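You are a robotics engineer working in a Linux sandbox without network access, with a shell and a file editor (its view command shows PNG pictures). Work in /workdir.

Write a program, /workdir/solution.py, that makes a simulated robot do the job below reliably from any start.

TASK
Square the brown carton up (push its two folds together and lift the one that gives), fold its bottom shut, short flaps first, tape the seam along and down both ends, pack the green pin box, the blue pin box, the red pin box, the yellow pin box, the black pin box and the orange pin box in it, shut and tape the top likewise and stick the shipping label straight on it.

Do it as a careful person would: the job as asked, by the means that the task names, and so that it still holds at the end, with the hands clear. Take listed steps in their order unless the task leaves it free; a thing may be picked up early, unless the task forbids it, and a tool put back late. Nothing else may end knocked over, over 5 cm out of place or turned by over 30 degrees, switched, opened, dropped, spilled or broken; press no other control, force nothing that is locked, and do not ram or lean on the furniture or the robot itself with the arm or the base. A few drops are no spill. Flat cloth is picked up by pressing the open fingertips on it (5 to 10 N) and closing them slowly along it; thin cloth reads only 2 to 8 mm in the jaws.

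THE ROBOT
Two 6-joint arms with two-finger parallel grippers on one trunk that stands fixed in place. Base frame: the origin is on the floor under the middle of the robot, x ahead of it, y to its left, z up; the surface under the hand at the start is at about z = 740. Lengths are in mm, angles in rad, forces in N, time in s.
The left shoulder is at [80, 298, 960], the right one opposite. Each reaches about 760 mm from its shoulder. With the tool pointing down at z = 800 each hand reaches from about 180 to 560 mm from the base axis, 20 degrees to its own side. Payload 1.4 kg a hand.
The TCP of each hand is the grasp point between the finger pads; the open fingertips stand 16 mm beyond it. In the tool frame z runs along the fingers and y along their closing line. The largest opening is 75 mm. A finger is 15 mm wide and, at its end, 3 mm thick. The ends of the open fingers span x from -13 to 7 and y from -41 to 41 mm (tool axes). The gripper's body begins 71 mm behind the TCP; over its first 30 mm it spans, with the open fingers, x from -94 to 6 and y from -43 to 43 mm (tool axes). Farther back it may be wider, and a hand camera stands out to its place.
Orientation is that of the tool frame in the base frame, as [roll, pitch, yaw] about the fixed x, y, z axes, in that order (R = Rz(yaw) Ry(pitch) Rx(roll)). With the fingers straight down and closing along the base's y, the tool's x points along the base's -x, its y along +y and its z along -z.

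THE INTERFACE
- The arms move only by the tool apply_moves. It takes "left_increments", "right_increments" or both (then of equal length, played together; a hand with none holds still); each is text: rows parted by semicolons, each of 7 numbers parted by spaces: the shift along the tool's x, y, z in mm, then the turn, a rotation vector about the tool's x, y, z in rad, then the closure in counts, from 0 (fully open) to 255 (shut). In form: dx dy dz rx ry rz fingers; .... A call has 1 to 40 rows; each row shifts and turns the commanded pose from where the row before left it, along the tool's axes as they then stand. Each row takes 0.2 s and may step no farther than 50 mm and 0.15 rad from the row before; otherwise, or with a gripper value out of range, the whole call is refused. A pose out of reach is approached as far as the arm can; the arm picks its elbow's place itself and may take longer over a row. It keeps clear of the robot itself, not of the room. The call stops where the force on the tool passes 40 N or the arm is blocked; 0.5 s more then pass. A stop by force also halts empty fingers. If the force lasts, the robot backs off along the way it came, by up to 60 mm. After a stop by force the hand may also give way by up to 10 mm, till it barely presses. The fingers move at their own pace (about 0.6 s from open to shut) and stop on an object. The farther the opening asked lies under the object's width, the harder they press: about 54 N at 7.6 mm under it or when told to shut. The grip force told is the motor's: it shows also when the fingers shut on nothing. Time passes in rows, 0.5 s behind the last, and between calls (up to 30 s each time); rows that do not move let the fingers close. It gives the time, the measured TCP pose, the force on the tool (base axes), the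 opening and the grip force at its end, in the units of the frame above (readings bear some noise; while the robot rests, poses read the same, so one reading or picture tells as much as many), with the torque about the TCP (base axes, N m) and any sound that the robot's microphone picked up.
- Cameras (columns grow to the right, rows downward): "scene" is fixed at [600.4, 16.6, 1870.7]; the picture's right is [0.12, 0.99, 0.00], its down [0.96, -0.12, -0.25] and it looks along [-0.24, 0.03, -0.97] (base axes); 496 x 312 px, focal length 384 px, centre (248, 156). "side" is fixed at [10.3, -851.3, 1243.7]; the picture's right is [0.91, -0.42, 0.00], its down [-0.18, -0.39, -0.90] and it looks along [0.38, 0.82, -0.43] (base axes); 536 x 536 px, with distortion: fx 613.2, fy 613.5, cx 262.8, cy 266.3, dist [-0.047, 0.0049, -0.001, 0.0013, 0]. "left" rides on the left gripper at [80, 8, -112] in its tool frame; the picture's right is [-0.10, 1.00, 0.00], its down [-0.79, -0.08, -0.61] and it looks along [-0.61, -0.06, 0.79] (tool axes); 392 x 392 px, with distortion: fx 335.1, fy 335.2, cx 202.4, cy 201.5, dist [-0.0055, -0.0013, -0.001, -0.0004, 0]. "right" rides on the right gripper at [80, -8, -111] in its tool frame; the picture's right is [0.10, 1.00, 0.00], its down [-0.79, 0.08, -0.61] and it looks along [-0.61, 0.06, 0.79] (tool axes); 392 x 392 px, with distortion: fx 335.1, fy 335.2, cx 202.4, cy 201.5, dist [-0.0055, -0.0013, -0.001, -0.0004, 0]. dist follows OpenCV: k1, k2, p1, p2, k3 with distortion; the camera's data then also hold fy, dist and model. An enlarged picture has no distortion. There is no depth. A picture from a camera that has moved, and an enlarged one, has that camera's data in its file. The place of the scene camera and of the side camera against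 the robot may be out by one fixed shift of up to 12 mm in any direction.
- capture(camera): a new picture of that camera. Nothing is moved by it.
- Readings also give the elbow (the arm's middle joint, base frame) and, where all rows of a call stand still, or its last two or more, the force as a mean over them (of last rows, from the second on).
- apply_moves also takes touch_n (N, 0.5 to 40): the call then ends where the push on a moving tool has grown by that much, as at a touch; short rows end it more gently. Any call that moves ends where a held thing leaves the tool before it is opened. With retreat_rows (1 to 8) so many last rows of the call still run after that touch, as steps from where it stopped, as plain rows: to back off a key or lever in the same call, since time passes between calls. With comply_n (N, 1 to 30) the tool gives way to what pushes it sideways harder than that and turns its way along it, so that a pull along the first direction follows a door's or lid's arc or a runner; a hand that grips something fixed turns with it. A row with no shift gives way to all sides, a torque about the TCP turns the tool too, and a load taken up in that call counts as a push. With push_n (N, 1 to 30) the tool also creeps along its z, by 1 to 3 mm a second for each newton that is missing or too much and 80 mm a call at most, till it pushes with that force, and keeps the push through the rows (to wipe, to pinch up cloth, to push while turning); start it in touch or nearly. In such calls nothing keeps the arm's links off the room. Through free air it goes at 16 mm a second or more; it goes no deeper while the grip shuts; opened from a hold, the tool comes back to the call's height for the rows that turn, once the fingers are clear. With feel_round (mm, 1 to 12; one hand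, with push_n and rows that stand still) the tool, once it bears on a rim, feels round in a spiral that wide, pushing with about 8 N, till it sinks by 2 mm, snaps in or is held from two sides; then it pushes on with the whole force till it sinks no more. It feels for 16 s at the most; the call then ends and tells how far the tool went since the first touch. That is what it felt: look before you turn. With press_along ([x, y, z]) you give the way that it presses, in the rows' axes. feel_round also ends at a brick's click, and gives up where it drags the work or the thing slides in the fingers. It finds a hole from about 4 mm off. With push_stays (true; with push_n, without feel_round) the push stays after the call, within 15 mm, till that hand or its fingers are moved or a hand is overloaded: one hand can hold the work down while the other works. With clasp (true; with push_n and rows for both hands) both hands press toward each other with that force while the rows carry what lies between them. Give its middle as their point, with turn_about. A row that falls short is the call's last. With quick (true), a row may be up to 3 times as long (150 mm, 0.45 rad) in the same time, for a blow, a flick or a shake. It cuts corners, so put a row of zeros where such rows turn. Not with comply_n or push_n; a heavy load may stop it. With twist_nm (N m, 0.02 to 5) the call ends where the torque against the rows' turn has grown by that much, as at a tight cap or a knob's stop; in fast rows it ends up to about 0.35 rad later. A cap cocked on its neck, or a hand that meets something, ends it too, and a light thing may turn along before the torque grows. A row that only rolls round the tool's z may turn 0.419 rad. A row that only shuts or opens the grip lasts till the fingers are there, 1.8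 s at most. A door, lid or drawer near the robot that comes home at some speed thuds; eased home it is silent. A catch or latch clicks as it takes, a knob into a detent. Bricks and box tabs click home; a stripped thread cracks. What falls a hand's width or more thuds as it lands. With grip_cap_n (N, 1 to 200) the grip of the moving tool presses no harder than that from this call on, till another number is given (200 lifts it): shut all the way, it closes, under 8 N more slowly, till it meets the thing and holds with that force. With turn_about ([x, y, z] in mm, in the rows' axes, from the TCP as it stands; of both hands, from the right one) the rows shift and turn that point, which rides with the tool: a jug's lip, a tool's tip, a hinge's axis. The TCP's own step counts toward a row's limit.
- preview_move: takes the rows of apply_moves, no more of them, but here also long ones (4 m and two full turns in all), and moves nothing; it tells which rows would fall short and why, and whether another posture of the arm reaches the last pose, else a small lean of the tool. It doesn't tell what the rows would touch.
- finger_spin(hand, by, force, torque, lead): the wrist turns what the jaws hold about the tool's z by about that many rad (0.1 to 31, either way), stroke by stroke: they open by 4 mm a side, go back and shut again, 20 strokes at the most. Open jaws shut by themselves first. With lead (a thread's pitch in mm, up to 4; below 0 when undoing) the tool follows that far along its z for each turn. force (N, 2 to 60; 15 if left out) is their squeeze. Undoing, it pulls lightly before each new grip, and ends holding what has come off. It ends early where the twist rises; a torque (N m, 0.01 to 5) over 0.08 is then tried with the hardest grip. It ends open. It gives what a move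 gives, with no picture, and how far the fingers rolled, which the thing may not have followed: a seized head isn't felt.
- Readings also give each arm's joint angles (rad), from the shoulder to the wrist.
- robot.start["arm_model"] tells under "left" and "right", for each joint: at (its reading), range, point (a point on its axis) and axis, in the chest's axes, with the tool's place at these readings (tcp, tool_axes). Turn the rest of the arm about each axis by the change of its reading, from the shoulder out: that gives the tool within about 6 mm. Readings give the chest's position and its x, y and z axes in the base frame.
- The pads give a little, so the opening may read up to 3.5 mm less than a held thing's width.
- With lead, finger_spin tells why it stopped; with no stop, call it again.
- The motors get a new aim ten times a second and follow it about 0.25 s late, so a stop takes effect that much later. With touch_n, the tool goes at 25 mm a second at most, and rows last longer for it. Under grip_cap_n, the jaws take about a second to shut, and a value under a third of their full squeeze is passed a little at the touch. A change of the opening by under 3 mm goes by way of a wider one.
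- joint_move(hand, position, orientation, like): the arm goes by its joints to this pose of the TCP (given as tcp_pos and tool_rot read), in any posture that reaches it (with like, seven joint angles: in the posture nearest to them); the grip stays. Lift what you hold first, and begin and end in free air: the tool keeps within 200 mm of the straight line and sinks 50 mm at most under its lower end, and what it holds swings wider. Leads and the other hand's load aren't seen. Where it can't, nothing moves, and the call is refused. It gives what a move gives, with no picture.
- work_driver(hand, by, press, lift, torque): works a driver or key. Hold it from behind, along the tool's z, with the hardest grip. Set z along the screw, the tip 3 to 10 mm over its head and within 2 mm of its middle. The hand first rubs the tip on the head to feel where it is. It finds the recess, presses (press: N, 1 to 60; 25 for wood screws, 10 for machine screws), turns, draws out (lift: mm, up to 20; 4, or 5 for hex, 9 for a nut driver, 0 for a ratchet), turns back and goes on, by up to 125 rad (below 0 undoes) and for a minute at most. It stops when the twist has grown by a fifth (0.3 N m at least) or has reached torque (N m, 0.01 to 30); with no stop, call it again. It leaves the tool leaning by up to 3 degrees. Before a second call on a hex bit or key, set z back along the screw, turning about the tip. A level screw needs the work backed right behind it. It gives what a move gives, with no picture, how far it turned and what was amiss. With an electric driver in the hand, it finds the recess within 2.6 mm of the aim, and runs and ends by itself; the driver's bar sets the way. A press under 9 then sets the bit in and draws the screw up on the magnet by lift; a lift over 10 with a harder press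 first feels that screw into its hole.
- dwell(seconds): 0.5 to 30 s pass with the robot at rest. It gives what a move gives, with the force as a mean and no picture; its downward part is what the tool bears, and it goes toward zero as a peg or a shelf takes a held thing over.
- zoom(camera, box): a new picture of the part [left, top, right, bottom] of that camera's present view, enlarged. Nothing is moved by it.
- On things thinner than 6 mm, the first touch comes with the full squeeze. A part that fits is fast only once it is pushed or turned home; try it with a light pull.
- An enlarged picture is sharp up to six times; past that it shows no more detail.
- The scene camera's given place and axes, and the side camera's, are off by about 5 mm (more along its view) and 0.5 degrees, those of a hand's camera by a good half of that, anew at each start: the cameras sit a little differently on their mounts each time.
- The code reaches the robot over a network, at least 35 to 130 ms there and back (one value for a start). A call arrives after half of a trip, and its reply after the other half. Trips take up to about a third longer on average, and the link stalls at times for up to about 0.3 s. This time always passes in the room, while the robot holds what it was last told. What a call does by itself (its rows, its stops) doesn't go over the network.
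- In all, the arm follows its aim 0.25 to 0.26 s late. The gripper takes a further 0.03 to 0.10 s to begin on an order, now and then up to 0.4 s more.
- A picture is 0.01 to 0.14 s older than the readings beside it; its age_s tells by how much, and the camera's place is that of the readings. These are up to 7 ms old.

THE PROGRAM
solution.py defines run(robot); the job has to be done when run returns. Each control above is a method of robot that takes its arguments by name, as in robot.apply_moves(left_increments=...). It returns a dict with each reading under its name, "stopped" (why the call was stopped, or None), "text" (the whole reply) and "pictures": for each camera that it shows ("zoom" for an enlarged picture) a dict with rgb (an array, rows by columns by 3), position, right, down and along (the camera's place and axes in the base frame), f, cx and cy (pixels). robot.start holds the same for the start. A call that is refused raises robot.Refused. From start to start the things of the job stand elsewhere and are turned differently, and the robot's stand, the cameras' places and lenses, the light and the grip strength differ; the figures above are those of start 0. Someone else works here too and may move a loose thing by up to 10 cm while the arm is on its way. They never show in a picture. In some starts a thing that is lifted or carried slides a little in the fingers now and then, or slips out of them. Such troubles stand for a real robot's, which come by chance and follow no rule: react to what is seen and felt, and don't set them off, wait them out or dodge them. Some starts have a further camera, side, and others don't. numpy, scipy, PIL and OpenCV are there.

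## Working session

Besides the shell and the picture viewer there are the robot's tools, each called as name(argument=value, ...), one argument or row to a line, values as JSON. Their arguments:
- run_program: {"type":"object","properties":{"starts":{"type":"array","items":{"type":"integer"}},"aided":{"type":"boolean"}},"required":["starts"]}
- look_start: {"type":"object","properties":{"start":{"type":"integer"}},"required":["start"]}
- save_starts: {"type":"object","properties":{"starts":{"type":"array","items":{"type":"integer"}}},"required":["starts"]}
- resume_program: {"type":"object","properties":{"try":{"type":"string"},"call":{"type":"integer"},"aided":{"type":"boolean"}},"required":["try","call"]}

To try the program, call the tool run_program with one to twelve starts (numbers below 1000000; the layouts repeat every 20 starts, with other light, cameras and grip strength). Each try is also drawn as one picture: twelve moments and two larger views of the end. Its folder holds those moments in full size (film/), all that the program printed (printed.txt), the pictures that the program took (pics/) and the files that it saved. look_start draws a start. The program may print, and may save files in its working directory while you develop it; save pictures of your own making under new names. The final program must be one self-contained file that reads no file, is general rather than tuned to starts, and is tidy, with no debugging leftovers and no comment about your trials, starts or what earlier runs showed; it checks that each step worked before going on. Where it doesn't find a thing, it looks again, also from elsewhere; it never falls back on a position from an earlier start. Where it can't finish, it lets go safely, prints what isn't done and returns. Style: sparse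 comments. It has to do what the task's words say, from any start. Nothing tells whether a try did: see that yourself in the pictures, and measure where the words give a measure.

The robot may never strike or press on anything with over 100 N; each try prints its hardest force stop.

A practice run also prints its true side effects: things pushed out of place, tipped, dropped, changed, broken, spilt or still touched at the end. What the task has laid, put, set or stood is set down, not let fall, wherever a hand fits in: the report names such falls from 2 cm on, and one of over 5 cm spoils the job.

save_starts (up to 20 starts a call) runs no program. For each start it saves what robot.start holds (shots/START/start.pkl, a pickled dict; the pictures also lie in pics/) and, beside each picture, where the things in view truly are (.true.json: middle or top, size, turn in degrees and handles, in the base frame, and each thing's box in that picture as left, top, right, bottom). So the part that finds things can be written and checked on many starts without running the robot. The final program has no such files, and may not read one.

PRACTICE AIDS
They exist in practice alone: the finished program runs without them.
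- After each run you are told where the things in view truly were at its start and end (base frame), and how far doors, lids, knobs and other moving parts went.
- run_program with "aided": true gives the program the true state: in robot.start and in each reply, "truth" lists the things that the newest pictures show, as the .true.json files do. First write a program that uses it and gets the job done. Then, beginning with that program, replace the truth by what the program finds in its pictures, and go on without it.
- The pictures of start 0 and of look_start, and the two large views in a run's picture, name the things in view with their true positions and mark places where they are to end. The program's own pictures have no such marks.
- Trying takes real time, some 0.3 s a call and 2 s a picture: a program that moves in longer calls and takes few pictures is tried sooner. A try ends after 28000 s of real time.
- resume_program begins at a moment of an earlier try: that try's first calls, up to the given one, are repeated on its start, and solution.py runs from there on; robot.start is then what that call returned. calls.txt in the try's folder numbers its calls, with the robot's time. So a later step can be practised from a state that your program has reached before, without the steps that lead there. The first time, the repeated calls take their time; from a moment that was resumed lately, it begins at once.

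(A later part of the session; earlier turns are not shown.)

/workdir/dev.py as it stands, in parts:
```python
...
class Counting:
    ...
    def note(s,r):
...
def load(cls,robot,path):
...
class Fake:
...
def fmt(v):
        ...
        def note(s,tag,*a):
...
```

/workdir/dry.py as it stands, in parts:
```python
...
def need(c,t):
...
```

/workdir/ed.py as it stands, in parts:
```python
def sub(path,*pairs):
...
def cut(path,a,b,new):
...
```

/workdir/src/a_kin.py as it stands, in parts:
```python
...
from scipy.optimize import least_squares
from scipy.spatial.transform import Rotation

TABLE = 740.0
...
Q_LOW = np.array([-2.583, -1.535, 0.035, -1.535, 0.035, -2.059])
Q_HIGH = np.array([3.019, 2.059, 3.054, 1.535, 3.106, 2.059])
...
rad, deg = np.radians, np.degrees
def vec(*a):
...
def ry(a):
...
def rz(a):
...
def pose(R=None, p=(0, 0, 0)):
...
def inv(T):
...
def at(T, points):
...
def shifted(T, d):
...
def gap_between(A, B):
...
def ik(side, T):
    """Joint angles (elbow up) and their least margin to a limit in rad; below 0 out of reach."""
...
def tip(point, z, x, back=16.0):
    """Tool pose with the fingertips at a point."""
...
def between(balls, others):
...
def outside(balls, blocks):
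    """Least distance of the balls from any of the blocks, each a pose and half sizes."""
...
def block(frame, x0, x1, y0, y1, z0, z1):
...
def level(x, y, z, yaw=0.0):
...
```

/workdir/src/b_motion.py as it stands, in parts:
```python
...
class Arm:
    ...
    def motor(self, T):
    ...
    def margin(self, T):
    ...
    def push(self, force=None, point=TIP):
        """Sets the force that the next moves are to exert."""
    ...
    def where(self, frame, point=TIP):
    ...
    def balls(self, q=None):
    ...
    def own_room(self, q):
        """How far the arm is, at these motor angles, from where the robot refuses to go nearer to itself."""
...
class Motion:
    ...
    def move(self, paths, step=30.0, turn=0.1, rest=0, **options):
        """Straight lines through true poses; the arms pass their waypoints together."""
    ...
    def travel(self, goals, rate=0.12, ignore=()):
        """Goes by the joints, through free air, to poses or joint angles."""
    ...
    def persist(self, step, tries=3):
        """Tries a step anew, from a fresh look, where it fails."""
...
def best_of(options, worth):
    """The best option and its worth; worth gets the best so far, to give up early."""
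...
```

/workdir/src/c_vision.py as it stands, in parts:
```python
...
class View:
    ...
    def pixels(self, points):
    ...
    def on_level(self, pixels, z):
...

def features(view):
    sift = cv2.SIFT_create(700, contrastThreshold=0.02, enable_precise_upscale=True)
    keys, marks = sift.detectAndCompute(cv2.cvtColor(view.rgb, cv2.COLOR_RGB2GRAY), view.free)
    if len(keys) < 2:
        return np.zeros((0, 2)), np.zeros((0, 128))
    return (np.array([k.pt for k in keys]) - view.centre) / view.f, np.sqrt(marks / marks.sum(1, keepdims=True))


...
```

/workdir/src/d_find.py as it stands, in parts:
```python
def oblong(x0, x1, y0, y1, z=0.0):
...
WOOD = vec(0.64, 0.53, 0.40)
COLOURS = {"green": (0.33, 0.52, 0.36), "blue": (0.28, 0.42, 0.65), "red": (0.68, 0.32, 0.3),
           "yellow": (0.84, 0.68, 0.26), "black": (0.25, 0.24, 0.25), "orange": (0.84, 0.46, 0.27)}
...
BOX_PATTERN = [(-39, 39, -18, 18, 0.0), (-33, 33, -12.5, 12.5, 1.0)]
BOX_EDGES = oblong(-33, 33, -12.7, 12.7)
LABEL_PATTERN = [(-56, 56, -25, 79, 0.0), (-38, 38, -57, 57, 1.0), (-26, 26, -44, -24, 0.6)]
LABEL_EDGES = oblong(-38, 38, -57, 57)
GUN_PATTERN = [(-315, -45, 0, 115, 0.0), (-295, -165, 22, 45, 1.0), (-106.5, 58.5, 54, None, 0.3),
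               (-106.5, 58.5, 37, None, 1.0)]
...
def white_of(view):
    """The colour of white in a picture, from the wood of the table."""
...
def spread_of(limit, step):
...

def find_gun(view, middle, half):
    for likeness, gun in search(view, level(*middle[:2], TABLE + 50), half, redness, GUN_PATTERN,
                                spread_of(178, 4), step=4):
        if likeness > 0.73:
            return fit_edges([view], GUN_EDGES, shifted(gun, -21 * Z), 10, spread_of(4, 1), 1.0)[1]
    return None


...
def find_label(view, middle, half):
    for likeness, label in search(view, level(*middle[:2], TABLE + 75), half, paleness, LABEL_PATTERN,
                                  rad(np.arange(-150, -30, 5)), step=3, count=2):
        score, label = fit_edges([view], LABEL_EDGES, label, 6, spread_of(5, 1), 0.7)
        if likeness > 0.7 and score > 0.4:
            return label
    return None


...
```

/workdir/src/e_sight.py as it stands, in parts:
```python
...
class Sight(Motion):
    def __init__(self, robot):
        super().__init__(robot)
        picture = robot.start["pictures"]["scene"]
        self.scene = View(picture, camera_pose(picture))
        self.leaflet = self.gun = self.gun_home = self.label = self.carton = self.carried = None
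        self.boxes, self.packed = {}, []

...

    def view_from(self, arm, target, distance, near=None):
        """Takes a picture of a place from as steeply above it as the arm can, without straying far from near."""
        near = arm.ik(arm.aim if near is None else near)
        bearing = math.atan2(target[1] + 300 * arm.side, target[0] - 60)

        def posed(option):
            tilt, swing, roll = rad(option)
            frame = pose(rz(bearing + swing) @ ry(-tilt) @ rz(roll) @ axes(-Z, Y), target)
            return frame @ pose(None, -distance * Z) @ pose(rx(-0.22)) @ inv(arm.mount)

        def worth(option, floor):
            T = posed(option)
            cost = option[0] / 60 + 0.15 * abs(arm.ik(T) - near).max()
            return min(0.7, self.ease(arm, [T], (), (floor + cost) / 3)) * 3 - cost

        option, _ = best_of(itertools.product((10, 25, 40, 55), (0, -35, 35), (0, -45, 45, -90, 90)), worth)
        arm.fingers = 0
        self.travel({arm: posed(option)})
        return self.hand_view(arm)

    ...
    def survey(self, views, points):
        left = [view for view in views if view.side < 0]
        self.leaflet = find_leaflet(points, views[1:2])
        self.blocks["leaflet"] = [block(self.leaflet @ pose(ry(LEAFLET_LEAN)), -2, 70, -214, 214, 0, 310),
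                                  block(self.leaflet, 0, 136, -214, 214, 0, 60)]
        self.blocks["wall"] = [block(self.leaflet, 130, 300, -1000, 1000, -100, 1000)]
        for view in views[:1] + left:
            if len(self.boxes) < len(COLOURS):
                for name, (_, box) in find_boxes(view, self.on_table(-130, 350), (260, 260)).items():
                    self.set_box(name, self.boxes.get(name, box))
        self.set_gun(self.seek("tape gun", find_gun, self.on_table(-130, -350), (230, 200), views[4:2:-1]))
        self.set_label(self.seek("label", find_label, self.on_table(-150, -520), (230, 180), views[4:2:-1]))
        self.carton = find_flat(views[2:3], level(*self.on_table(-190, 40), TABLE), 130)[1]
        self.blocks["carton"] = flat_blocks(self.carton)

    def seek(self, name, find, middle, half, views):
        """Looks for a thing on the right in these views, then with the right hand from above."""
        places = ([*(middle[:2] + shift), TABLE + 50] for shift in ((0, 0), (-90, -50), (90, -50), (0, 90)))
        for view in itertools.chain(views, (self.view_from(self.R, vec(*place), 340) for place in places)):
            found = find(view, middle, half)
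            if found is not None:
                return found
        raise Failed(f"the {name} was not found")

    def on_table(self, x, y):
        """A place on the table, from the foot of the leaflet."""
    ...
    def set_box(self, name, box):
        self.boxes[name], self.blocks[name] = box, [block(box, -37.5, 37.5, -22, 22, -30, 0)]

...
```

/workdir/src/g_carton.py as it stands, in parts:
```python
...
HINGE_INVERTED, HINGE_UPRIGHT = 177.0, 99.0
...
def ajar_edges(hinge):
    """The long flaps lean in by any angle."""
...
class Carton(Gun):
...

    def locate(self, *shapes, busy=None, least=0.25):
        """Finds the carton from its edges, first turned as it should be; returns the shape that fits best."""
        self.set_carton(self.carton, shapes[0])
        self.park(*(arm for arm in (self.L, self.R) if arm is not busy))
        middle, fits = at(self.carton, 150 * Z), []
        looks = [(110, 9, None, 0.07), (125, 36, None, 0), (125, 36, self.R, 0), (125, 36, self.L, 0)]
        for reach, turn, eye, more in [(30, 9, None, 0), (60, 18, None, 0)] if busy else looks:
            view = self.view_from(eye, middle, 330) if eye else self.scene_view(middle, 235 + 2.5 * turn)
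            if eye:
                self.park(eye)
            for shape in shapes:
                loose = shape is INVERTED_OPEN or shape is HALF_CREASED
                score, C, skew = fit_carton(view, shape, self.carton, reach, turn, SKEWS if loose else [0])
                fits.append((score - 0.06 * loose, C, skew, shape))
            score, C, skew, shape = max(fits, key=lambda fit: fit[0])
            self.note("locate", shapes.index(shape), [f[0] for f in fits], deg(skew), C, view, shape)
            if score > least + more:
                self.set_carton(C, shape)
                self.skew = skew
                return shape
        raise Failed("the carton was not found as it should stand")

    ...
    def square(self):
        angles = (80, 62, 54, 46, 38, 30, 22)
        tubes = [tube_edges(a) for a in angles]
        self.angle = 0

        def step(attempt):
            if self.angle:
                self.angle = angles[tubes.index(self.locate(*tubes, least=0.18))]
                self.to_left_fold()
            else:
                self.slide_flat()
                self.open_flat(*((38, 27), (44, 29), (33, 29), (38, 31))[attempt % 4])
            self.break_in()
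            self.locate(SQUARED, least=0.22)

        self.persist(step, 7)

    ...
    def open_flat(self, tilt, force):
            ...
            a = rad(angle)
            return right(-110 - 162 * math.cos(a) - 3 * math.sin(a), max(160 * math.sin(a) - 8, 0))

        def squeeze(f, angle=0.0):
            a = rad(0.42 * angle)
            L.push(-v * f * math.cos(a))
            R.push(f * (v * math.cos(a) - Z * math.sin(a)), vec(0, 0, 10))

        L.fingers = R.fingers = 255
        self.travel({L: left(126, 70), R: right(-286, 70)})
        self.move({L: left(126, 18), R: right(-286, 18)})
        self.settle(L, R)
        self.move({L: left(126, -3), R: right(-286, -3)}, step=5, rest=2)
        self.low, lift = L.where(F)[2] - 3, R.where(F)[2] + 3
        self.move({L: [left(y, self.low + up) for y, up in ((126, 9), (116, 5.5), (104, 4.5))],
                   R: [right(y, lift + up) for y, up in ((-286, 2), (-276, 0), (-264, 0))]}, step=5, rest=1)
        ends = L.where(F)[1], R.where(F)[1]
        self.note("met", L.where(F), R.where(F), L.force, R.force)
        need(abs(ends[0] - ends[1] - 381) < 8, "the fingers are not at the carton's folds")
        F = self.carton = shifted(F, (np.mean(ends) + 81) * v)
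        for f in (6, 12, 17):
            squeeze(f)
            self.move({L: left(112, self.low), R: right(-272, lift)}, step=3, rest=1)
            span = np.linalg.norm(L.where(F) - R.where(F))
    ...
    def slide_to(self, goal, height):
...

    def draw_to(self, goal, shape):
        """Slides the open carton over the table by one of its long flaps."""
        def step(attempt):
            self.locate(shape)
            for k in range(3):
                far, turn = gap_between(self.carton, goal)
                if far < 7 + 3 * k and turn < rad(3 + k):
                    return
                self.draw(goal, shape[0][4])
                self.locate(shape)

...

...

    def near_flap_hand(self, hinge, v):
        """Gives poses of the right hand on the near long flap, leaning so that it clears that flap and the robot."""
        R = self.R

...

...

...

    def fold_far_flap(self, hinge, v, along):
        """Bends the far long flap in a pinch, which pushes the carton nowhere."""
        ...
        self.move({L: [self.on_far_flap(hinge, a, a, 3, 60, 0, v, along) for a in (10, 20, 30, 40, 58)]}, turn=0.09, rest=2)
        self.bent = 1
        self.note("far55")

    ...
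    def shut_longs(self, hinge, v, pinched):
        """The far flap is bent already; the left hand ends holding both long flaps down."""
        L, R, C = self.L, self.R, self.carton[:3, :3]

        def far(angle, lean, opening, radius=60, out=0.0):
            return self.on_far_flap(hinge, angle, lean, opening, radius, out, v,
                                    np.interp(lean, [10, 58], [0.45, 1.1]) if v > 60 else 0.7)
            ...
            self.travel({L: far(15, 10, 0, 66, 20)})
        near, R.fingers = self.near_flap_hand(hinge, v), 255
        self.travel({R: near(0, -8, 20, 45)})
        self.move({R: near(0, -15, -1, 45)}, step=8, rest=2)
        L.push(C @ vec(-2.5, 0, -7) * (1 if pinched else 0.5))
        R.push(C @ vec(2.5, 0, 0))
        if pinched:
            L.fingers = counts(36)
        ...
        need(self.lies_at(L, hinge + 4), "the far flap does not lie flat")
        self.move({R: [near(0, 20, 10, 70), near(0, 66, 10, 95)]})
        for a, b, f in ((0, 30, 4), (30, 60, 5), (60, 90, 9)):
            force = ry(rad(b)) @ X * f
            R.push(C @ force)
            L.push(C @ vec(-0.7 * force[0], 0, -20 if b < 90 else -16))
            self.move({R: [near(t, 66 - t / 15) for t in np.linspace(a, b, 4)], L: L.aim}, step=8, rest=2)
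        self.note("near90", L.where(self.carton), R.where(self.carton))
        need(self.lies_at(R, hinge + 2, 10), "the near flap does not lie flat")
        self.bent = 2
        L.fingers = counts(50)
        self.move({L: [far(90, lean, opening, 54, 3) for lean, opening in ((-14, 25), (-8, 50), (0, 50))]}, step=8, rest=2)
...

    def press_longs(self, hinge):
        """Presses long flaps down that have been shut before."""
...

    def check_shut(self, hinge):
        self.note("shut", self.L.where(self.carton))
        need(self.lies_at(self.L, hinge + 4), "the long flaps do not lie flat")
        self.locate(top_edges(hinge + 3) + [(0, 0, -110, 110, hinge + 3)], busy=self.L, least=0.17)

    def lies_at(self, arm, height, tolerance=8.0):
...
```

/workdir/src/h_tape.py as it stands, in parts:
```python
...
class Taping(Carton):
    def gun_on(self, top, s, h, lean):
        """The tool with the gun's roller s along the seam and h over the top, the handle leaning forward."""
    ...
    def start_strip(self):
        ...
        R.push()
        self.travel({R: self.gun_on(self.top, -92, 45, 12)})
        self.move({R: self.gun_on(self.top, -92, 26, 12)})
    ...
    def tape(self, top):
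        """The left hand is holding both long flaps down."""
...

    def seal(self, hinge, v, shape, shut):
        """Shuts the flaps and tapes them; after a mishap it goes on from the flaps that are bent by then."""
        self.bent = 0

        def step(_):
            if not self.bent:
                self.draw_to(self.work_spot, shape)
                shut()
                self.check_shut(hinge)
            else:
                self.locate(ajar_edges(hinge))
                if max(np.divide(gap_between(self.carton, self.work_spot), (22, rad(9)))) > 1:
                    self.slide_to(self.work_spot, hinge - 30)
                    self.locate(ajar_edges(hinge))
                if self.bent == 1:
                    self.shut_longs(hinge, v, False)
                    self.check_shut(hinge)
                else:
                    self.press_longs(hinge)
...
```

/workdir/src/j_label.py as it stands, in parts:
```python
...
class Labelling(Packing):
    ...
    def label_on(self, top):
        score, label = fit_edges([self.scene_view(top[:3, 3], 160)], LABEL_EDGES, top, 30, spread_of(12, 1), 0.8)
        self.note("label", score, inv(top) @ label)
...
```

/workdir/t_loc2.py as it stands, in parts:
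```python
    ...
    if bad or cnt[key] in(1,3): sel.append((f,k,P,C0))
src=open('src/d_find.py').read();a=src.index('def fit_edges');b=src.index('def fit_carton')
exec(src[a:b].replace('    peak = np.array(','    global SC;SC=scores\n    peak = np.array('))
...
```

```bash
cd /workdir; ls runs/059_start44/ck*; sed -n 176,194p runs/059_start44/calls.txt | cut -c1-60 | tr '\n' ';'; cat > tmp/t1.py <<'E'
exec(open('/workdir/dev.py').read())
j=load(Labelling,None,'059_start44/ck_shut173');R=j.R;j.grasp=j.taping_grasp
print(deg(R.offset),Q_LOW,Q_HIGH,fmt(j.work_spot))
np.set_printoptions(precision=2)
R.loads['weight']=(GUN_WEIGHT*Z,at(inv(j.grasp),GUN_MIDDLE))
for C in (level(328,-154,TABLE,rad(29.5)),level(337,-162,TABLE,rad(29.9))):
  j.carton=C
  for e in ((-92,45,12),(-92,26,12),(-92,12,12),(-145,20,12),(-145,-52,12),(-55,12,12),(25,12,26)):
    T=j.gun_on(180,*e);q=R.ik(T);print(e,q-R.offset,ik(1,R.motor(T))[0],round(R.margin(T),2),round(R.own_room(q-R.offset)),round(outside(R.balls(q)[4:],[MAST])))
E
python3 tmp/t1.py; sed -n 1,200p src/a_kin.py | sed -n 60,185p
```

```text
runs/059_start44/ck_calibrate.pkl
runs/059_start44/ck_clear_work_spot.pkl
runs/059_start44/ck_fold_bottom_shorts.pkl
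runs/059_start44/ck_pack.pkl
runs/059_start44/ck_park_gun.pkl
runs/059_start44/ck_seal_bottom.pkl
runs/059_start44/ck_shut173.pkl
runs/059_start44/ck_shut603.pkl
runs/059_start44/ck_square.pkl
runs/059_start44/ck_stand_inverted.pkl
runs/059_start44/ck_stand_upright.pkl
176 317.1 s zoom;177 325.4 s apply_moves;178 326.2 s apply_moves;179 327.0 s apply_moves;180 327.1 s zoom;181 329.8 s apply_moves;182 330.7 s apply_moves;183 331.5 s apply_moves;184 332.5 s apply_moves;185 334.1 s apply_moves;186 343.2 s apply_moves;187 344.2 s apply_moves;188 345.2 s apply_moves;189 346.1 s apply_moves;190 347.0 s apply_moves;191 347.9 s apply_moves;192 349.6 s apply_moves;193 351.0 s apply_moves;194 351.1 s zoom;[-0.1  0.1  0.4  4.7 -1.1 -2. ] [-2.6 -1.5  0.  -1.5  0.  -2.1] [3.  2.1 3.1 1.5 3.1 2.1] <336,-160,740|29.0>
(-92, 45, 12) [-0.   -0.76  2.23  0.16  1.11 -0.25] [-0.   -0.78  2.2   0.05  1.1  -0.26] 0.77 164 221
(-92, 26, 12) [-0.   -0.78  2.32  0.1   1.11 -0.25] [-0.   -0.8   2.29 -0.01  1.1  -0.26] 0.74 153 221
(-92, 12, 12) [-0.   -0.8   2.38  0.06  1.11 -0.25] [-0.   -0.82  2.35 -0.06  1.1  -0.26] 0.68 145 221
(-145, 20, 12) [-0.26 -0.65  2.29  0.02  0.85 -0.3 ] [-0.26 -0.67  2.26 -0.08  0.85 -0.32] 0.76 177 186
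(-145, -52, 12) [-0.26 -0.66  2.58 -0.26  0.85 -0.3 ] [-0.26 -0.68  2.55 -0.36  0.85 -0.32] 0.47 151 185
(-55, 12, 12) [ 0.24 -0.86  2.39  0.09  1.34 -0.21] [ 0.24 -0.88  2.36 -0.03  1.34 -0.23] 0.66 131 233
(25, 12, 26) [ 1.19 -0.73  2.41 -0.02  2.31 -0.31] [ 1.19 -0.75  2.38 -0.1   2.33 -0.34] 0.65 124 128
(-92, 45, 12) [-0.06 -0.72  2.22  0.14  1.05 -0.26] [-0.06 -0.74  2.19  0.03  1.04 -0.28] 0.82 172 214
(-92, 26, 12) [-0.06 -0.74  2.3   0.08  1.05 -0.26] [-0.06 -0.76  2.27 -0.04  1.04 -0.28] 0.75 161 214
(-92, 12, 12) [-0.06 -0.75  2.36  0.03  1.05 -0.26] [-0.06 -0.77  2.33 -0.08  1.04 -0.28] 0.69 154 214
(-145, 20, 12) [-0.29 -0.6   2.27 -0.    0.82 -0.31] [-0.29 -0.62  2.24 -0.1   0.81 -0.33] 0.78 188 185
(-145, -52, 12) [-0.29 -0.59  2.55 -0.29  0.82 -0.31] [-0.29 -0.61  2.53 -0.39  0.81 -0.33] 0.5 163 185
(-55, 12, 12) [ 0.16 -0.83  2.39  0.07  1.26 -0.22] [ 0.16 -0.85  2.36 -0.05  1.26 -0.24] 0.67 138 232
(25, 12, 26) [ 1.11 -0.76  2.42 -0.02  2.24 -0.33] [ 1.11 -0.77  2.39 -0.1   2.25 -0.35] 0.64 124 141
    if R is not None:
        T[:3, :3] = R
    T[:3, 3] = p
    return T


def inv(T):
    return pose(T[:3, :3].T, -T[:3, :3].T @ T[:3, 3])


def at(T, points):
    return np.asarray(points, float) @ T[:3, :3].T + T[:3, 3]


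def shifted(T, d):
    return pose(T[:3, :3], T[:3, 3] + d)


def blend(A, B, s):
    turn = rotvec(A[:3, :3].T @ B[:3, :3])
    return pose(A[:3, :3] @ rot(turn * s), A[:3, 3] + s * (B[:3, 3] - A[:3, 3]))


def gap_between(A, B):
    return np.linalg.norm(B[:3, 3] - A[:3, 3]), np.linalg.norm(rotvec(A[:3, :3].T @ B[:3, :3]))


def axes(z, x):
    """Rotation with the given z axis and its x axis as near to x as can be."""
    z = unit(z)
    x = unit(np.asarray(x, float) - z * np.dot(x, z))
    return np.array([x, z[[1, 2, 0]] * x[[2, 0, 1]] - z[[2, 0, 1]] * x[[1, 2, 0]], z]).T


def yaw_of(T):
    return math.atan2(T[1, 0], T[0, 0])


def chain(side, q):
    """Tool pose, and a point on and the direction of each joint axis. side: +1 right, -1 left."""
    base = vec(60, -300 * side, 960)
    A = rz(side * q[0])
    shoulder = base + 20 * A[:, 0]
    elbow = shoulder + A @ ry(q[1]) @ vec(0, 0, 264)
    pitch = elbow + A @ ry(q[1] + q[2] - math.pi / 2) @ vec(245, 0, 60)
    B = A @ ry(q[1] + q[2] + q[3] - math.pi)
    wrist = pitch - 74 * B[:, 2]
    R = B @ rx(-side * (q[4] - math.pi / 2)) @ rz(-side * q[5]) @ DOWN
    points = np.array([base, shoulder, elbow, pitch, wrist, wrist])
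    ways = np.array([side * Z, A[:, 1], A[:, 1], A[:, 1], -side * B[:, 0], side * R[:, 2]])
    return pose(R, wrist + R @ WRIST_TO_TCP), points, ways


def fk(side, q):
    return chain(side, q)[0]


def ik(side, T):
    """Joint angles (elbow up) and their least margin to a limit in rad; below 0 out of reach."""
    R = T[:3, :3]
    w = T[:3, 3] - R @ WRIST_TO_TCP - vec(60, -300 * side, 960)
    az = math.atan2(w[1], w[0])
    M = rz(-az) @ R @ DOWN
    phi = math.atan2(M[0, 2], M[2, 2])
    lean = -math.asin(max(-1.0, min(1.0, M[1, 2])))
    roll = math.atan2(M[1, 0], M[1, 1])
    r = math.hypot(w[0], w[1]) - 20 + 74 * math.sin(phi)
    h = w[2] + 74 * math.cos(phi)
    upper, fore = 264.0, math.hypot(245, 60)
    c = (r * r + h * h - upper ** 2 - fore ** 2) / (2 * upper * fore)
    bend = math.acos(max(-1.0, min(1.0, c)))
    q2 = math.atan2(r, h) - math.atan2(fore * math.sin(bend), upper + fore * math.cos(bend))
    q3 = bend + math.atan2(60, 245)
    q = vec(side * az, q2, q3, wrap(phi + math.pi - q2 - q3), math.pi / 2 - side * lean, -side * roll)
    margin = min((q - Q_LOW).min(), (Q_HIGH - q).min(), bend - 0.25 if c < 1 else -0.25 - (c - 1))
    return q, margin


def tip(point, z, x, back=16.0):
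    """Tool pose with the fingertips at a point."""
    R = axes(z, x)
    return pose(R, np.asarray(point, float) - back * R[:, 2])


HAND = np.array([[-68, 0, -90, 44], [-20, 0, -90, 44], [-44, 0, -135, 40], [-32, 0, -52, 26], [-12, 0, -20, 14],
                 [40, 0, -110, 10], [87, 0, -120, 20]], float)
# The hand as the robot itself keeps it clear of its body.
HULL = np.array([[-52, 0, -72, 43], [-25, 0, -84, 40], [-43, 0, -139, 31], [-89, 0, -113, 11], [81, 0, -121, 19]]
                + [[x, s * y, z, r] for s in (-1, 1)
                   for x, y, z, r in ((-1, 35, 9, 10), (-18, 26, -32, 32), (-80, 47, -62, 19), (-8, 43, -56, 23))], float)
LINKS = np.vstack([np.linspace(*np.eye(6)[[a, a + 1]], n) for a, n in ((0, 7), (2, 5))] + [[0, 0, 0, 0.4, 0.6, 0], np.eye(6)[4:]])


def body(side, q, opening=0.0, load=None):
    """The arm as balls (x, y, z, radius), the hand and its load last."""
    T, points, ways = chain(side, q)
    knee = points[2] + rz(side * q[0]) @ ry(q[1] + q[2] - math.pi / 2) @ vec(60, 0, 60)
    motor = points[4] - 58 * side * ways[4]
    links = LINKS @ np.c_[[points[1], points[2], knee, points[3], points[4], motor], [40, 40, 36, 38, 40, 34]]
    fingers = [[x, s * (opening / 2 + y), z, r] for s in (-1, 1)
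               for x, y, z, r in ((-2, 2, 10, 6), (-10, 4, -25, 12), (-80, 10, -62, 19))]
    hand = np.vstack([HAND, fingers] + ([] if load is None else [load]))
    return np.vstack([links, placed(T, hand)])


def between(balls, others):
    return (np.linalg.norm(balls[:, None, :3] - others[:, :3], axis=2) - balls[:, 3:] - others[:, 3]).min()


def outside(balls, blocks):
    """Least distance of the balls from any of the blocks, each a pose and half sizes."""
    poses, halves = map(np.array, zip(*blocks))
    d = abs((balls[:, :3] - poses[:, None, :3, 3]) @ poses[:, :3, :3]) - halves[:, None]
    return (np.sqrt((np.maximum(d, 0) ** 2).sum(2)) + np.minimum(d.max(2), 0) - balls[:, 3]).min()


def block(frame, x0, x1, y0, y1, z0, z1):
    return frame @ pose(None, vec(x0 + x1, y0 + y1, z0 + z1) / 2), vec(x1 - x0, y1 - y0, z1 - z0) / 2


def placed(T, balls):
    return np.c_[at(T, balls[:, :3]), balls[:, 3]]


def level(x, y, z, yaw=0.0):
    return pose(rz(yaw), [x, y, z])
```

```bash
cd /workdir; cat all20.sh; ps aux | grep python | head -5; cat tmp/dry_new.txt | cut -c1-200; cat t_d.py; sed -n 1,200p dry.py
```

```text
#!/bin/bash
# all20.sh MODES [layouts]
cd /workdir; m=$1; shift; L=(${@:-0 1 2 3 4 5 6 7 8 9 10 11 12 13 14 15 16 17 18 19}); A=(); B=()
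for i in ${!L[@]}; do if ((i%2)); then B+=(${L[$i]}); else A+=(${L[$i]}); fi; done
export OMP_NUM_THREADS=1 OPENBLAS_NUM_THREADS=1
python3 t_d.py $m ${A[@]} > tmp/o1 2>&1 & python3 t_d.py $m ${B[@]} > tmp/o2 2>&1; wait; cat tmp/o1 tmp/o2
agent     8724  0.0  0.0   4320  2660 ?        S    06:29   0:00 grep python
0 [588.7  40.3] <380,-110,740|39.0>
   seal_bottom 166s cpu5 arms=32@end_strip:115/21,32 r:gun=-6@grip_gun:125
   seal_top 186s cpu5 arms=-15@shut_top:589/24,27 l:table=2@tape:130 r:gun=-6@grip_gun:125
   stick_label 66s cpu1 r:label=-4@take_label:47
2 [475. -18.] <341,-157,740|29.9>
   move_gun 38s cpu1 r:gun=-5@slide_gun:135 r:label=3@lay_gun:156
   seal_bottom 165s cpu6 arms=31@end_strip:100/5,28 r:label=-1@take_gun:150 r:gun=2@grip_gun:123
   seal_top 190s cpu7 arms=-8@shut_top:589/24,27 r:own=3@shut_longs:634 r:label=-3@take_gun:150
   stick_label 69s cpu1 r:label=-4@take_label:47
4 [471.  -64.9] <337,-160,740|29.0>
   square 66s cpu3 l:red=-5@open_flat:173
   seal_bottom 164s cpu7 arms=21@end_strip:103/21,32
   stand_upright 81s cpu11 l:green=3@carry:271
   pack 257s cpu8 l:own=1@take_box:63
   seal_top 190s cpu7 arms=-8@shut_top:589/24,27 r:own=-2@shut_longs:634
   stick_label 69s cpu1 r:label=-4@take_label:47
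6 [ 487.4 -137.2] <353,-146,740|32.6>
   square 74s cpu3 l:green=2@open_flat:173
   seal_bottom 165s cpu4 arms=32@end_strip:103/5,28 r:gun=-0@let_go_gun:165
   stand_upright 81s cpu8 l:blue=3@carry:271
   seal_top 186s cpu6 arms=-8@shut_top:589/24,27
   stick_label 68s cpu1 r:label=-7@take_label:47
8 [595.   32.8] <380,-110,740|39.0>
   square 65s cpu4 l:green=-3@open_flat:173
   seal_bottom 166s cpu4 arms=32@end_strip:115/21,32 r:gun=-6@grip_gun:125
   seal_top 183s cpu5 arms=-8@shut_top:589/24,27 l:table=2@tape:130 r:gun=-6@let_go_gun:165
   stick_label 70s cpu2 r:label=-4@take_label:47
10 [487.  -98.2] <353,-147,740|32.5>
   seal_bottom 166s cpu5 arms=31@end_strip:103/5,28
   seal_top 190s cpu6 arms=-8@shut_top:589/24,27 r:gun=-0@let_go_gun:165
   stick_label 69s cpu1 r:label=-7@take_label:47
12 [540.4  82.7] <380,-110,740|39.0>
   seal_bottom 166s cpu4 arms=32@end_strip:115/21,32 mr=0.05@lay_gun:155/j4 r:gun=-6@grip_gun:125
   seal_top 183s cpu5 arms=-15@shut_top:589/24,27 r:gun=-6@grip_gun:125
   stick_label 66s cpu1 r:label=-4@take_label:47
14 [490.  -37.1] <356,-144,740|33.2>
   square 66s cpu2 l:red=-0@open_flat:173
   seal_bottom 165s cpu5 arms=33@end_strip:100/5,28
   seal_top 187s cpu6 arms=-15@shut_top:589/24,27 r:gun=-1@grip_gun:123
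   stick_label 67s cpu1 r:label=-4@take_label:47
16 [580.    4.4] <380,-110,740|39.0>
   move_gun 24s cpu1 r:feeder=-3@take_gun:150
   square 65s cpu3 ml=-0.04@break_in:219/far l:red=2@open_flat:173
   seal_bottom 168s cpu5 arms=32@end_strip:115/21,32 r:gun=-6@grip_gun:125
   seal_top 188s cpu5 arms=-15@shut_top:589/24,27 l:table=2@tape:130 r:gun=-6@grip_gun:125
   stick_label 69s cpu1 r:label=-7@take_label:47
18 [591.2 -87.9] <380,-110,740|39.0>
   seal_bottom 167s cpu2 arms=32@end_strip:115/21,32 r:gun=-6@grip_gun:125
   seal_top 185s cpu2 arms=-15@shut_top:589/24,27 l:table=2@tape:130 r:gun=-6@grip_gun:125
   stick_label 69s cpu1 r:label=-7@take_label:47
1 [583.    5.1] <380,-110,740|39.0>
   seal_bottom 165s cpu4 arms=32@end_strip:115/21,32 r:gun=-6@grip_gun:125
   seal_top 183s cpu4 arms=-15@shut_top:589/24,27 r:gun=-6@grip_gun:125
   stick_label 67s cpu1 r:label=-7@take_label:47
3 [545.2  28.6] <380,-110,740|39.0>
   square 66s cpu3 l:orange=-2@open_flat:173
   seal_bottom 166s cpu4 arms=32@end_strip:115/21,32 r:gun=-6@grip_gun:125
   seal_top 179s cpu5 arms=-15@shut_top:589/24,27 r:gun=-6@grip_gun:125
   stick_label 68s cpu2 r:label=-4@take_label:47
5 [544.4  31.5] <380,-110,740|39.0>
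   square 66s cpu3 l:orange=2@open_flat:173
   seal_bottom 166s cpu4 arms=32@end_strip:115/21,32 r:gun=-6@grip_gun:125
   seal_top 179s cpu7 arms=-15@shut_top:589/24,27 r:gun=-6@grip_gun:125
   stick_label 68s cpu2 r:label=-4@take_label:47
7 [535.  -88.7] <380,-110,740|39.0>
   seal_bottom 166s cpu4 arms=32@end_strip:115/21,32 r:gun=-6@grip_gun:125
   seal_top 181s cpu5 arms=-15@shut_top:589/24,27 r:gun=-6@grip_gun:125
   stick_label 67s cpu1 r:label=-7@take_label:47
9 [471.6  79.2] <338,-160,740|29.1>
   move_gun 42s cpu1 r:gun=-5@slide_gun:135
   seal_bottom 163s cpu5 arms=21@end_strip:103/21,32 r:gun=3@let_go_gun:165
   stand_upright 78s cpu7 ml=0.00@carry:271/j4
   seal_top 183s cpu5 arms=-8@shut_top:589/24,27 r:own=-1@shut_longs:634
   stick_label 68s cpu1 mr=0.00@lay_label:89/j4 r:label=-3@take_label:47 r:carton=3@lay_label:88
11 [580.  -43.5] <380,-110,740|39.0>
   move_gun 22s cpu0 r:wall=-14@take_gun:150
   square 66s cpu3 l:red=-4@open_flat:173
   seal_bottom 166s cpu4 arms=32@end_strip:115/21,32 r:gun=-6@grip_gun:125
   seal_top 185s cpu5 arms=-15@shut_top:589/24,27 l:table=2@tape:130 r:gun=-6@grip_gun:125
   stick_label 68s cpu1 r:label=-4@take_label:47
   return_gun 22s cpu0 r:wall=-14@lay_gun:158
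13 [520.   82.2] <380,-110,740|39.0>
   seal_bottom 163s cpu5 r:gun=-6@grip_gun:125
   stand_upright 79s cpu7 mr=0.06@carry:279/j4
   seal_top 184s cpu5 arms=-15@shut_top:589/24,27 r:gun=-6@grip_gun:125
   stick_label 69s cpu1 r:label=-4@take_label:47
15 [ 491.4 -119.7] <357,-142,740|33.6>
   seal_bottom 170s cpu5 arms=33@end_strip:100/5,28 r:gun=-1@let_go_gun:165
   seal_top 192s cpu6 arms=-15@shut_top:589/24,27 r:gun=-1@grip_gun:123
   stick_label 69s cpu1 r:label=-7@take_label:47
17 [651.6 -32.2] <422,-80,740|47.0>
   square 65s cpu3 l:red=3@open_flat:173
   stand_inverted 30s cpu1 mr=0.05@tip_up:389/j4
   seal_bottom 163s cpu5 r:gun=-6@let_go_gun:165
   seal_top 187s cpu4 arms=-15@shut_top:589/24,27 r:gun=-6@grip_gun:125
   stick_label 67s cpu1 r:label=-4@take_label:47
19 [580.   65.9] <380,-110,740|39.0>
   square 65s cpu3 l:green=-5@open_flat:173
   seal_bottom 166s cpu3 arms=32@end_strip:115/21,32 r:gun=-6@grip_gun:125
   seal_top 183s cpu3 arms=-15@shut_top:589/24,27 r:gun=-6@grip_gun:125
   stick_label 67s cpu1 r:label=-4@take_label:47
exec(open('dry.py').read())
for k in map(int,sys.argv[2:]):
    j=start(Labelling,k,('clasp',) if 'v' in sys.argv[1] else ());j.gun_home=j.gun;j.plan_spots();print(k,j.leaflet[:2,3],fmt(j.work_spot));m=sys.argv[1];CHAOS[0]=.09*('x' in m)
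    j.gun_spot=j.parking_spot(j.squaring_spot(6));j.stage('move_gun',j.gun_spot);j.carton=j.squaring_spot();j.stage('clear_work_spot')
    if 'q' in m: j.stage('square');j.stage('stand_inverted');j.stage('fold_bottom_shorts')
    if 'b' in m: j.set_carton(j.standing_spot,CREASED);j.stage('seal_bottom')
    if 'u' in m: j.carton=j.work_spot;j.stage('stand_upright')
    if 'p' in m: j.carton=j.middle_spot;j.stage('pack')
    if 't' in m: j.set_carton(j.packing_spot,UPRIGHT_OPEN);j.stage('seal_top')
    if 'l' in m: j.carton=j.work_spot;j.look_for_label=lambda:j.park(j.R);j.stage('ready_label');j.stage('stick_label');j.stage('return_gun')
# kinematic dry run: reports least joint margin and clearance per stage
exec(open('/workdir/dev.py').read())
import re
def dry(cls):
    class Dry(cls):
        def play(s,plans,**k):
            f=sys._getframe()
            while f.f_code.co_name in('play','move','travel','hold','grip','park','roll','succeeds'): f=f.f_back
            s.tag=f'{f.f_code.co_name}:{f.f_lineno}'
            for i in range(len(next(iter(plans.values())))):
                for a,p in plans.items():
                    a.cmd=p[i];q,m=ik(a.side,p[i]);bc=a.balls(q);s.rec(a.name[0]+':own',a.own_room(q)-3);s.rec(a.name[0]+':cmast',outside(bc[4:],[MAST])+8,'/%d'%(4+np.argmin([outside(b[None],[MAST]) for b in bc[4:]])) if outside(bc[4:],[MAST])<0 else '');a.q=q-a.give(q-a.give(q));a.read=fk(a.side,a.q);s.rec('m'+a.name[0],m,'/j%d'%(np.minimum(q-Q_LOW,Q_HIGH-q).argmin()+1) if m>min(np.minimum(q-Q_LOW,Q_HIGH-q))-1e-6 else '/far')
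                s.rows+=1
                if s.rows%2==0:
                    A,B=s.L.balls(),s.R.balls();D=np.linalg.norm(A[:,None,:3]-B[:,:3],axis=2)-A[:,3:]-B[:,3];s.rec('arms',D.min(),'/%d,%d'%np.unravel_index(D.argmin(),D.shape))
                    for a in plans:
                        b=a.balls()
                        for n,bs in {**s.blocks}.items():
                            bb=b[4:] if n not in('carton','table','gun')+tuple(COLOURS) else np.vstack([b[4:19],b[20:22],b[[24,27]]])
                            s.rec(a.name[0]+':'+n,outside(bb,bs))
            s.rows+=3
            for a in plans: a.gap=75*(1-a.fingers/255)
        def rec(s,k,v,x=''):
            if v<s.least.get(k,(1e9,))[0]: s.least[k]=(v,s.tag+x)
        def note(s,tag,*a,**k):
            if tag in('clasped','drawing'): s.blocks.pop('carton',0)
            if tag in s.show: s.out.append(f'{tag}'+re.sub(r'np.float64|(?<=\.\d\d)\d+| ','',str(a)))
        def settle(s,*a,**k): s.rows+=4
        def holds(s,*a): return True
        def gave_way(s,*a): return True
        def locate(s,*e,busy=None,least=0): s.skew=rad(15) if s.stagename=="stand_inverted" else 0;s.set_carton(s.carton,e[0]);s.park(*[a for a in(s.L,s.R) if a is not busy]);return e[0]
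        def clasping(s,*a): return True
        def lies_at(s,*a): return True
        def hand_view(s,*a): return s.scene
        def scene_view(s,*a): return s.scene
        def look_for_box(s,n):
            s.park(s.L)
            if n not in s.boxes: s.set_box(n,level(*s.on_table(-60,480),770))
        def look_for_flat(s,r): s.park(s.L,s.R);s.blocks['carton']=flat_blocks(s.carton)
        def look_for_gun(s): s.park(s.R)
        def stage(s,name,*a):
            s.stagename=name;s.least={};s.tag='';s.out=[];s.rows=0;t0=time.time()
            try: getattr(s,name)(*a)
            except Failed as e: print('gave up',name,e);s.withdraw(s.R,s.L)
            bad=[f'{k}={v:.2f}@{t}' if k in('ml','mr') else f'{k}={v:.0f}@{t}' for k,(v,t) in s.least.items() if v<{'ml':.06,'mr':.06,'arms':35}.get(k,3) and not(name in('fold_bottom_shorts','seal_bottom','seal_top','pack') and k.endswith(':carton'))]
            if bad or s.out: print('  ',name,f'{s.rows/5:.0f}s cpu{time.time()-t0:.0f}',*bad,*s.out)
    return Dry
def start(cls,k,show=()):
    j=lay(dry(cls),k);j.show=show;j.packed=[];j.carried=None;j.reply={"text":""}
    for a in(j.L,j.R): a.q=PARK.copy();a.cmd=a.read=a.last=fk(a.side,PARK);a.lost=False
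    return j
gun_stays=lambda *a:True
find_boxes=lambda *a:{}
fit_edges=lambda v,e,f,*a:(1,f)
_need=need
CHAOS=[0];_rng=np.random.default_rng(1)
def need(c,t):
    if _rng.random()<CHAOS[0]*(1 if t else .08): raise Failed('chaos '+str(t))
find_label=lambda *a:None
```

```bash
cd /workdir; cp -r src bak/src_0635; grep -n "view_from(\|BOX_WIDTH\|BOX_BALLS\|\.bent\|press_longs" src/*.py | cut -c1-150; cat ed.py; sed -n 1,30p src/a_kin.py
cat > tmp/e.py <<'E'
from ed import *
# label
sub('d_find.py','LABEL_EDGES = oblong(-38, 38, -57, 57)','LABEL_EDGES = oblong(-38.5, 38.5, -57.5, 57.5)',
 'label, 6, spread_of(5, 1), 0.7)\n        if likeness > 0.7 and score > 0.4:','label, 6, spread_of(5, 1), 1.1)\n        if likeness > 0.72 and score > 0.42:',
 'BOX_EDGES = oblong(-33, 33, -12.7, 12.7)\n','BOX_EDGES = oblong(-33, 33, -12.7, 12.7)\n# A pin box as it lies flat, on its side and on its end; the fingers close along y.\nBOX_SIZES = vec(75, 44, 30), vec(75, 30, 44), vec(30, 44, 75)\n',
 'def find_gun(view, middle, half):','''def size_of(box):
    return min(BOX_SIZES, key=lambda size: abs(TABLE + size[2] - box[2, 3]))


def colour_signs(view, name):
    """1 where the picture has this pin box's colour, a little where it is white, 0 where it is hidden, else -1."""
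    known = [COLOURS[name], (0.9, 0.9, 0.9), WOOD, 0.5 * WOOD] + [c for other, c in COLOURS.items() if other != name]
    rgb = np.log(cv2.GaussianBlur(view.rgb / white_of(view), (0, 0), 0.8) + 0.1)
    far = [np.linalg.norm((rgb - np.log(np.add(c, 0.1))) @ (np.eye(3) - 0.25), axis=2) for c in known]
    return np.float32([1, 0.2] + [-1] * 7)[np.argmin(far, 0)] * view.free


def find_colour(view, name, allowed):
    """The place that shows most of a pin box's colour, among the allowed pixels."""
    width = int(30 * view.f / (view.T[2, 3] - TABLE))
    share = cv2.blur(np.float32(allowed & (colour_signs(view, name) == 1)), (width, width))
    _, most, _, pixel = cv2.minMaxLoc(share)
    return view.on_level(pixel, TABLE + 30) if most > 0.3 else None


def fit_tumbled(views, name, spot):
    """Fits the outline of a pin box, whichever face it lies on, to its colour: (score, pose of the top face)."""
    signs = [colour_signs(view, name) for view in views]
    corners = np.array(list(itertools.product((-0.5, 0.5), (-0.5, 0.5), (-1, 0))))

    def top(place, size):
        return level(place[0], place[1], TABLE + size[2], place[2] / 40)

    def covered(place, size):
        inside = []
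        for view, sign in zip(views, signs):
            hull = cv2.convexHull((16 * view.pixels(at(top(place, size), corners * size))).astype(np.int32))
            inside.append(sign[cv2.fillConvexPoly(np.zeros(sign.shape, np.uint8), hull, 1, shift=4) > 0])
        return np.concatenate(inside)

    def misfit(place, size):
        return -covered(place, size).sum()

    fits = []
    for size, turn in itertools.product(BOX_SIZES, (0, 31, 63, 94)):
        simplex = np.r_[spot[:2], turn] + np.vstack([np.zeros(3), 12 * np.eye(3)])
        fit = minimize(misfit, simplex[0], (size,), "Nelder-Mead", options={"initial_simplex": simplex, "xatol": 0.3, "fatol": 9})
        fits.append((fit.fun, fit.x, size))
    _, place, size = min(fits, key=lambda fit: fit[0])
    inside = covered(place, size)
    return inside.sum() / (0.6 * np.count_nonzero(inside) + 0.4 * len(inside) + 1), top(place, size)


def find_gun(view, middle, half):''')
sub('j_label.py','top, 30, spread_of(12, 1), 0.8)','top, 30, spread_of(12, 1), 1.0)')
sub('a_kin.py','from scipy.spatial','from scipy.optimize import minimize\nfrom scipy.spatial')
sub('c_vision.py','''def features(view):''','''    def every_pixel(self):
        return np.mgrid[:self.free.shape[0], :self.free.shape[1]][::-1].transpose(1, 2, 0)

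    def shows(self, blocks):
        """The pixels whose rays meet any of the blocks."""
        rays, met = self.rays(self.every_pixel()), np.zeros(self.free.shape, bool)
        for T, half in blocks:
            a, b = ((s * half - at(inv(T), self.T[:3, 3])) / (rays @ T[:3, :3] + 1e-9) for s in (-1, 1))
            met |= np.minimum(a, b).max(2).clip(0) < np.maximum(a, b).min(2)
        return met


def features(view):''','0, -1)\n\n\n    def every','0, -1)\n\n    def every')
sub('e_sight.py','''distance, near=None):
        """Takes a picture of a place from as steeply above it as the arm can, without straying far from near."""
        near = arm.ik(arm.aim if near is None else near)
''','''distance, tilts=(10, 25, 40, 55)):
        """Takes a picture of a place from as steeply above it as the arm can."""
        near = arm.ik(arm.aim)
''','itertools.product((10, 25, 40, 55), (0, -35','itertools.product(tilts, (0, -35',
 'self.boxes, self.packed = {}, []','self.boxes, self.packed, self.tumbled = {}, [], set()',
 'self.boxes[name], self.blocks[name] = box, [block(box, -37.5, 37.5, -22, 22, -30, 0)]',
 'half = size_of(box) / 2\n        self.boxes[name], self.blocks[name] = box, [(shifted(box, -half[2] * Z), half)]',
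 '((0, 0), (-90, -50), (90, -50), (0, 90)))','((0, 0), (-90, 0), (90, 0), (0, 90), (0, -90)))',
 'self.on_table(-150, -520), (230, 180)','self.on_table(-160, -490), (230, 180)')
# taping approach, seal retry
sub('h_tape.py','self.travel({R: self.gun_on(self.top, -92, 45, 12)})','self.travel({R: self.gun_on(self.top, -100, 70, 12)})')
cut('h_tape.py','    def seal(self','        self.persist(step, 7)','''    def seal(self, hinge, v, shape, shut):
        """Shuts the flaps and tapes them; after a mishap it goes on from the flaps that are bent by then."""
        self.bent = False

        def step(_):
            if self.bent:
                self.locate(ajar_edges(hinge))
                if max(np.divide(gap_between(self.carton, self.work_spot), (22, rad(9)))) > 1:
                    self.slide_to(self.work_spot, hinge - 30)
                    self.locate(ajar_edges(hinge))
                self.shut_longs(hinge, v, False)
            else:
                self.draw_to(self.work_spot, shape)
                shut()
            self.check_shut(hinge)
            self.tape(hinge + 3)

''')
cut('g_carton.py','    def press_longs(self','    def check_shut','')
cut('g_carton.py','    def near_flap_hand(self','    def fold_far_flap','''    def near_flap_hand(self, hinge, v, backing):
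        """Gives poses of the right hand on the near long flap, leaning so that it clears that flap and the robot."""
        R = self.R
        places = [(0, -8, 20, 45), (0, -15, 0, 45), (0, 20, 10, 70)] if backing else [(0, 66, 24, 95), (0, 66, 0, 95)]

        def hand(option, angle, radius, out=0.0, back=100):
            lean, along, roll = option
            place = vec(-80, v - back, hinge) + ry(rad(angle)) @ vec(-6 - out, 0, radius)
            way = vec(math.tan(rad(lean - angle / 9)), along, -1)
            return self.carton @ tip(place, way, -X) @ pose(rz(rad(roll)))

        def worth(option, floor):
            cost = abs(np.subtract(option, (55, 0.7, 0))) @ [0.004, 0.2, 0.002]
            poses = [hand(option, *p) for p in places + [(0, 66, 10, 95), (45, 63), (90, 60)]]
            ease = self.ease(R, poses, ("arm", "carton"), floor + cost)
            if ease > floor + cost:
                flap = [block(self.carton, -83, -80, -110, 110, hinge, hinge + 80)]
                balls = R.balls(R.ik(poses[1]))
                ease = min(ease, 0.5 + outside(balls[15:22], flap) / 10, between(balls, self.L.balls()) / 30)
            return ease - cost

        option, ease = best_of(itertools.product((55, 47, 40, 33), (0.7, 0.35, 1.1, 1.6), (0, -45, 45, -90, 90)), worth)
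        self.note("clasp", option, ease)
        return lambda *place: hand(option, *place)

''')
sub('g_carton.py','self.bent = 1\n','self.bent = True\n','        self.bent = 2\n','',
'''        L, R, C = self.L, self.R, self.carton[:3, :3]

        def far(angle''','''        L, R, C = self.L, self.R, self.carton[:3, :3]
        empty = hinge == HINGE_INVERTED

        def far(angle''',
'''        near, R.fingers = self.near_flap_hand(hinge, v), 255
        self.travel({R: near(0, -8, 20, 45)})
        self.move({R: near(0, -15, -1, 45)}, step=8, rest=2)
        L.push(C @ vec(-2.5, 0, -7) * (1 if pinched else 0.5))
        R.push(C @ vec(2.5, 0, 0))
''','''        R.fingers = 255
        near = self.near_flap_hand(hinge, v, empty)
        self.travel({R: near(0, -8, 20, 45) if empty else near(0, 66, 24, 95)})
        if empty:
            self.move({R: near(0, -15, -1, 45)}, step=8, rest=2)
            R.push(C @ vec(2.5, 0, 0))
        L.push(C @ vec(-2.5, 0, -7) * (1 if pinched else 0.5))
''',
'''        self.move({R: [near(0, 20, 10, 70), near(0, 66, 10, 95)]})
        for a, b, f in ((0, 30, 4), (30, 60, 5), (60, 90, 9)):
            force = ry(rad(b)) @ X * f
''','''        self.move({R: [near(0, 20, 10, 70)] * empty + [near(0, 66, 10, 95)]})
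        for a, b, f in ((0, 30, 4), (30, 60, 5), (60, 90, 9)):
            force = ry(rad(b)) @ X * f * (1 if empty else 1.25)
''',
'''        self.note("near90", L.where(self.carton), R.where(self.carton))
        need(self.lies_at(R, hinge + 2, 10), "the near flap does not lie flat")
''','''        for f in (14, 18):
            if not self.lies_at(R, hinge, 7):
                R.push(-f * Z)
                self.move({R: R.aim}, rest=3)
        self.note("near90", L.where(self.carton), R.where(self.carton))
        need(self.lies_at(R, hinge + 2, 10) and R.where(self.carton)[0] > -50, "the near flap does not lie flat")
''',
'''The far flap is bent already; the left hand ends holding both long flaps down."""''','''The far flap is bent already; the left hand ends holding both long flaps down.

        The empty carton would slide, so the right hand backs it."""''',
'busy=None, least=0.25','busy=None, least=0.22','busy=self.L, least=0.17','busy=self.L, least=0.13',
'def draw_to(self, goal, shape):','def draw_to(self, goal, shape, slack=1):','if far < 7 + 3 * k and turn < rad(3 + k):','if far < slack * (7 + 3 * k) and turn < slack * rad(3 + k):')
E
python3 tmp/e.py; grep -n "import" src/a_kin.py
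```

```text
src/e_sight.py:53:    def view_from(self, arm, target, distance, near=None):
src/e_sight.py:112:        for view in itertools.chain(views, (self.view_from(self.R, vec(*place), 340) for place in places)):
src/g_carton.py:58:            view = self.view_from(eye, middle, 330) if eye else self.scene_view(middle, 235 + 2.5 * turn)
src/g_carton.py:556:        self.bent = 1
src/g_carton.py:642:        self.bent = 2
src/g_carton.py:648:    def press_longs(self, hinge):
src/h_tape.py:135:        self.bent = 0
src/h_tape.py:138:            if not self.bent:
src/h_tape.py:147:                if self.bent == 1:
src/h_tape.py:151:                    self.press_longs(hinge)
src/i_pack.py:3:BOX_WIDTH, BOX_WEIGHT = 43.0, 2.3
src/i_pack.py:4:BOX_BALLS = np.array([[-18, 0, -15, 24], [18, 0, -15, 24]], float)
src/i_pack.py:26:            view = self.view_from(self.L, middle, 200 + 70 * attempt) if attempt else self.scene_view(middle, 200)
src/i_pack.py:59:        need(self.holds(L, BOX_WIDTH + 3, 6.5), f"the {name} pin box was missed")
src/i_pack.py:62:        L.held, L.loads["weight"] = placed(inv(H), BOX_BALLS), (BOX_WEIGHT * Z, inv(H)[:3, 3])
src/i_pack.py:65:        need(self.holds(L, BOX_WIDTH), f"the {name} pin box slipped from the fingers")
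src/i_pack.py:76:        if L in arms and self.carried and self.holds(L, BOX_WIDTH):
src/i_pack.py:100:            value = min(1.0, (outside(placed(place, BOX_BALLS), others) - 10) / 25,
src/i_pack.py:117:            if outside(placed(self.boxes[name], BOX_BALLS), zones) < 25:
def sub(path,*pairs):
    path='/workdir/src/'+path;s=open(path).read()
    for a,b in zip(pairs[::2],pairs[1::2]):
        assert s.count(a)==1,(path,s.count(a),a[:60])
        s=s.replace(a,b)
    open(path,'w').write(s)
def cut(path,a,b,new):
    path='/workdir/src/'+path;s=open(path).read();i=s.index(a);k=s.index(b,i+1) if b else len(s)
    open(path,'w').write(s[:i]+new+s[k:])
"""Squares a flat carton, closes and tapes it round six pin boxes and labels it."""
import copy
import itertools
import math

import cv2
import numpy as np
from scipy.optimize import least_squares
from scipy.spatial.transform import Rotation

TABLE = 740.0
X, Y, Z = np.eye(3)
DOWN = np.diag([-1.0, 1.0, -1.0])
Q_LOW = np.array([-2.583, -1.535, 0.035, -1.535, 0.035, -2.059])
Q_HIGH = np.array([3.019, 2.059, 3.054, 1.535, 3.106, 2.059])
WRIST_TO_TCP = np.array([44.0, 0.0, 166.3])
STIFFNESS = np.array([80.0, 80.0, 80.0, 10.2, 10.2, 10.2]) * 1000
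rad, deg = np.radians, np.degrees


def vec(*a):
    return np.array(a, float)


def unit(v):
    return np.asarray(v, float) / np.linalg.norm(v)


def rot(v):
    return cv2.Rodrigues(np.asarray(v, float))[0]
2:import copy
3:import itertools
4:import math
6:import cv2
7:import numpy as np
8:from scipy.optimize import least_squares
9:from scipy.optimize import minimize
10:from scipy.spatial.transform import Rotation
```

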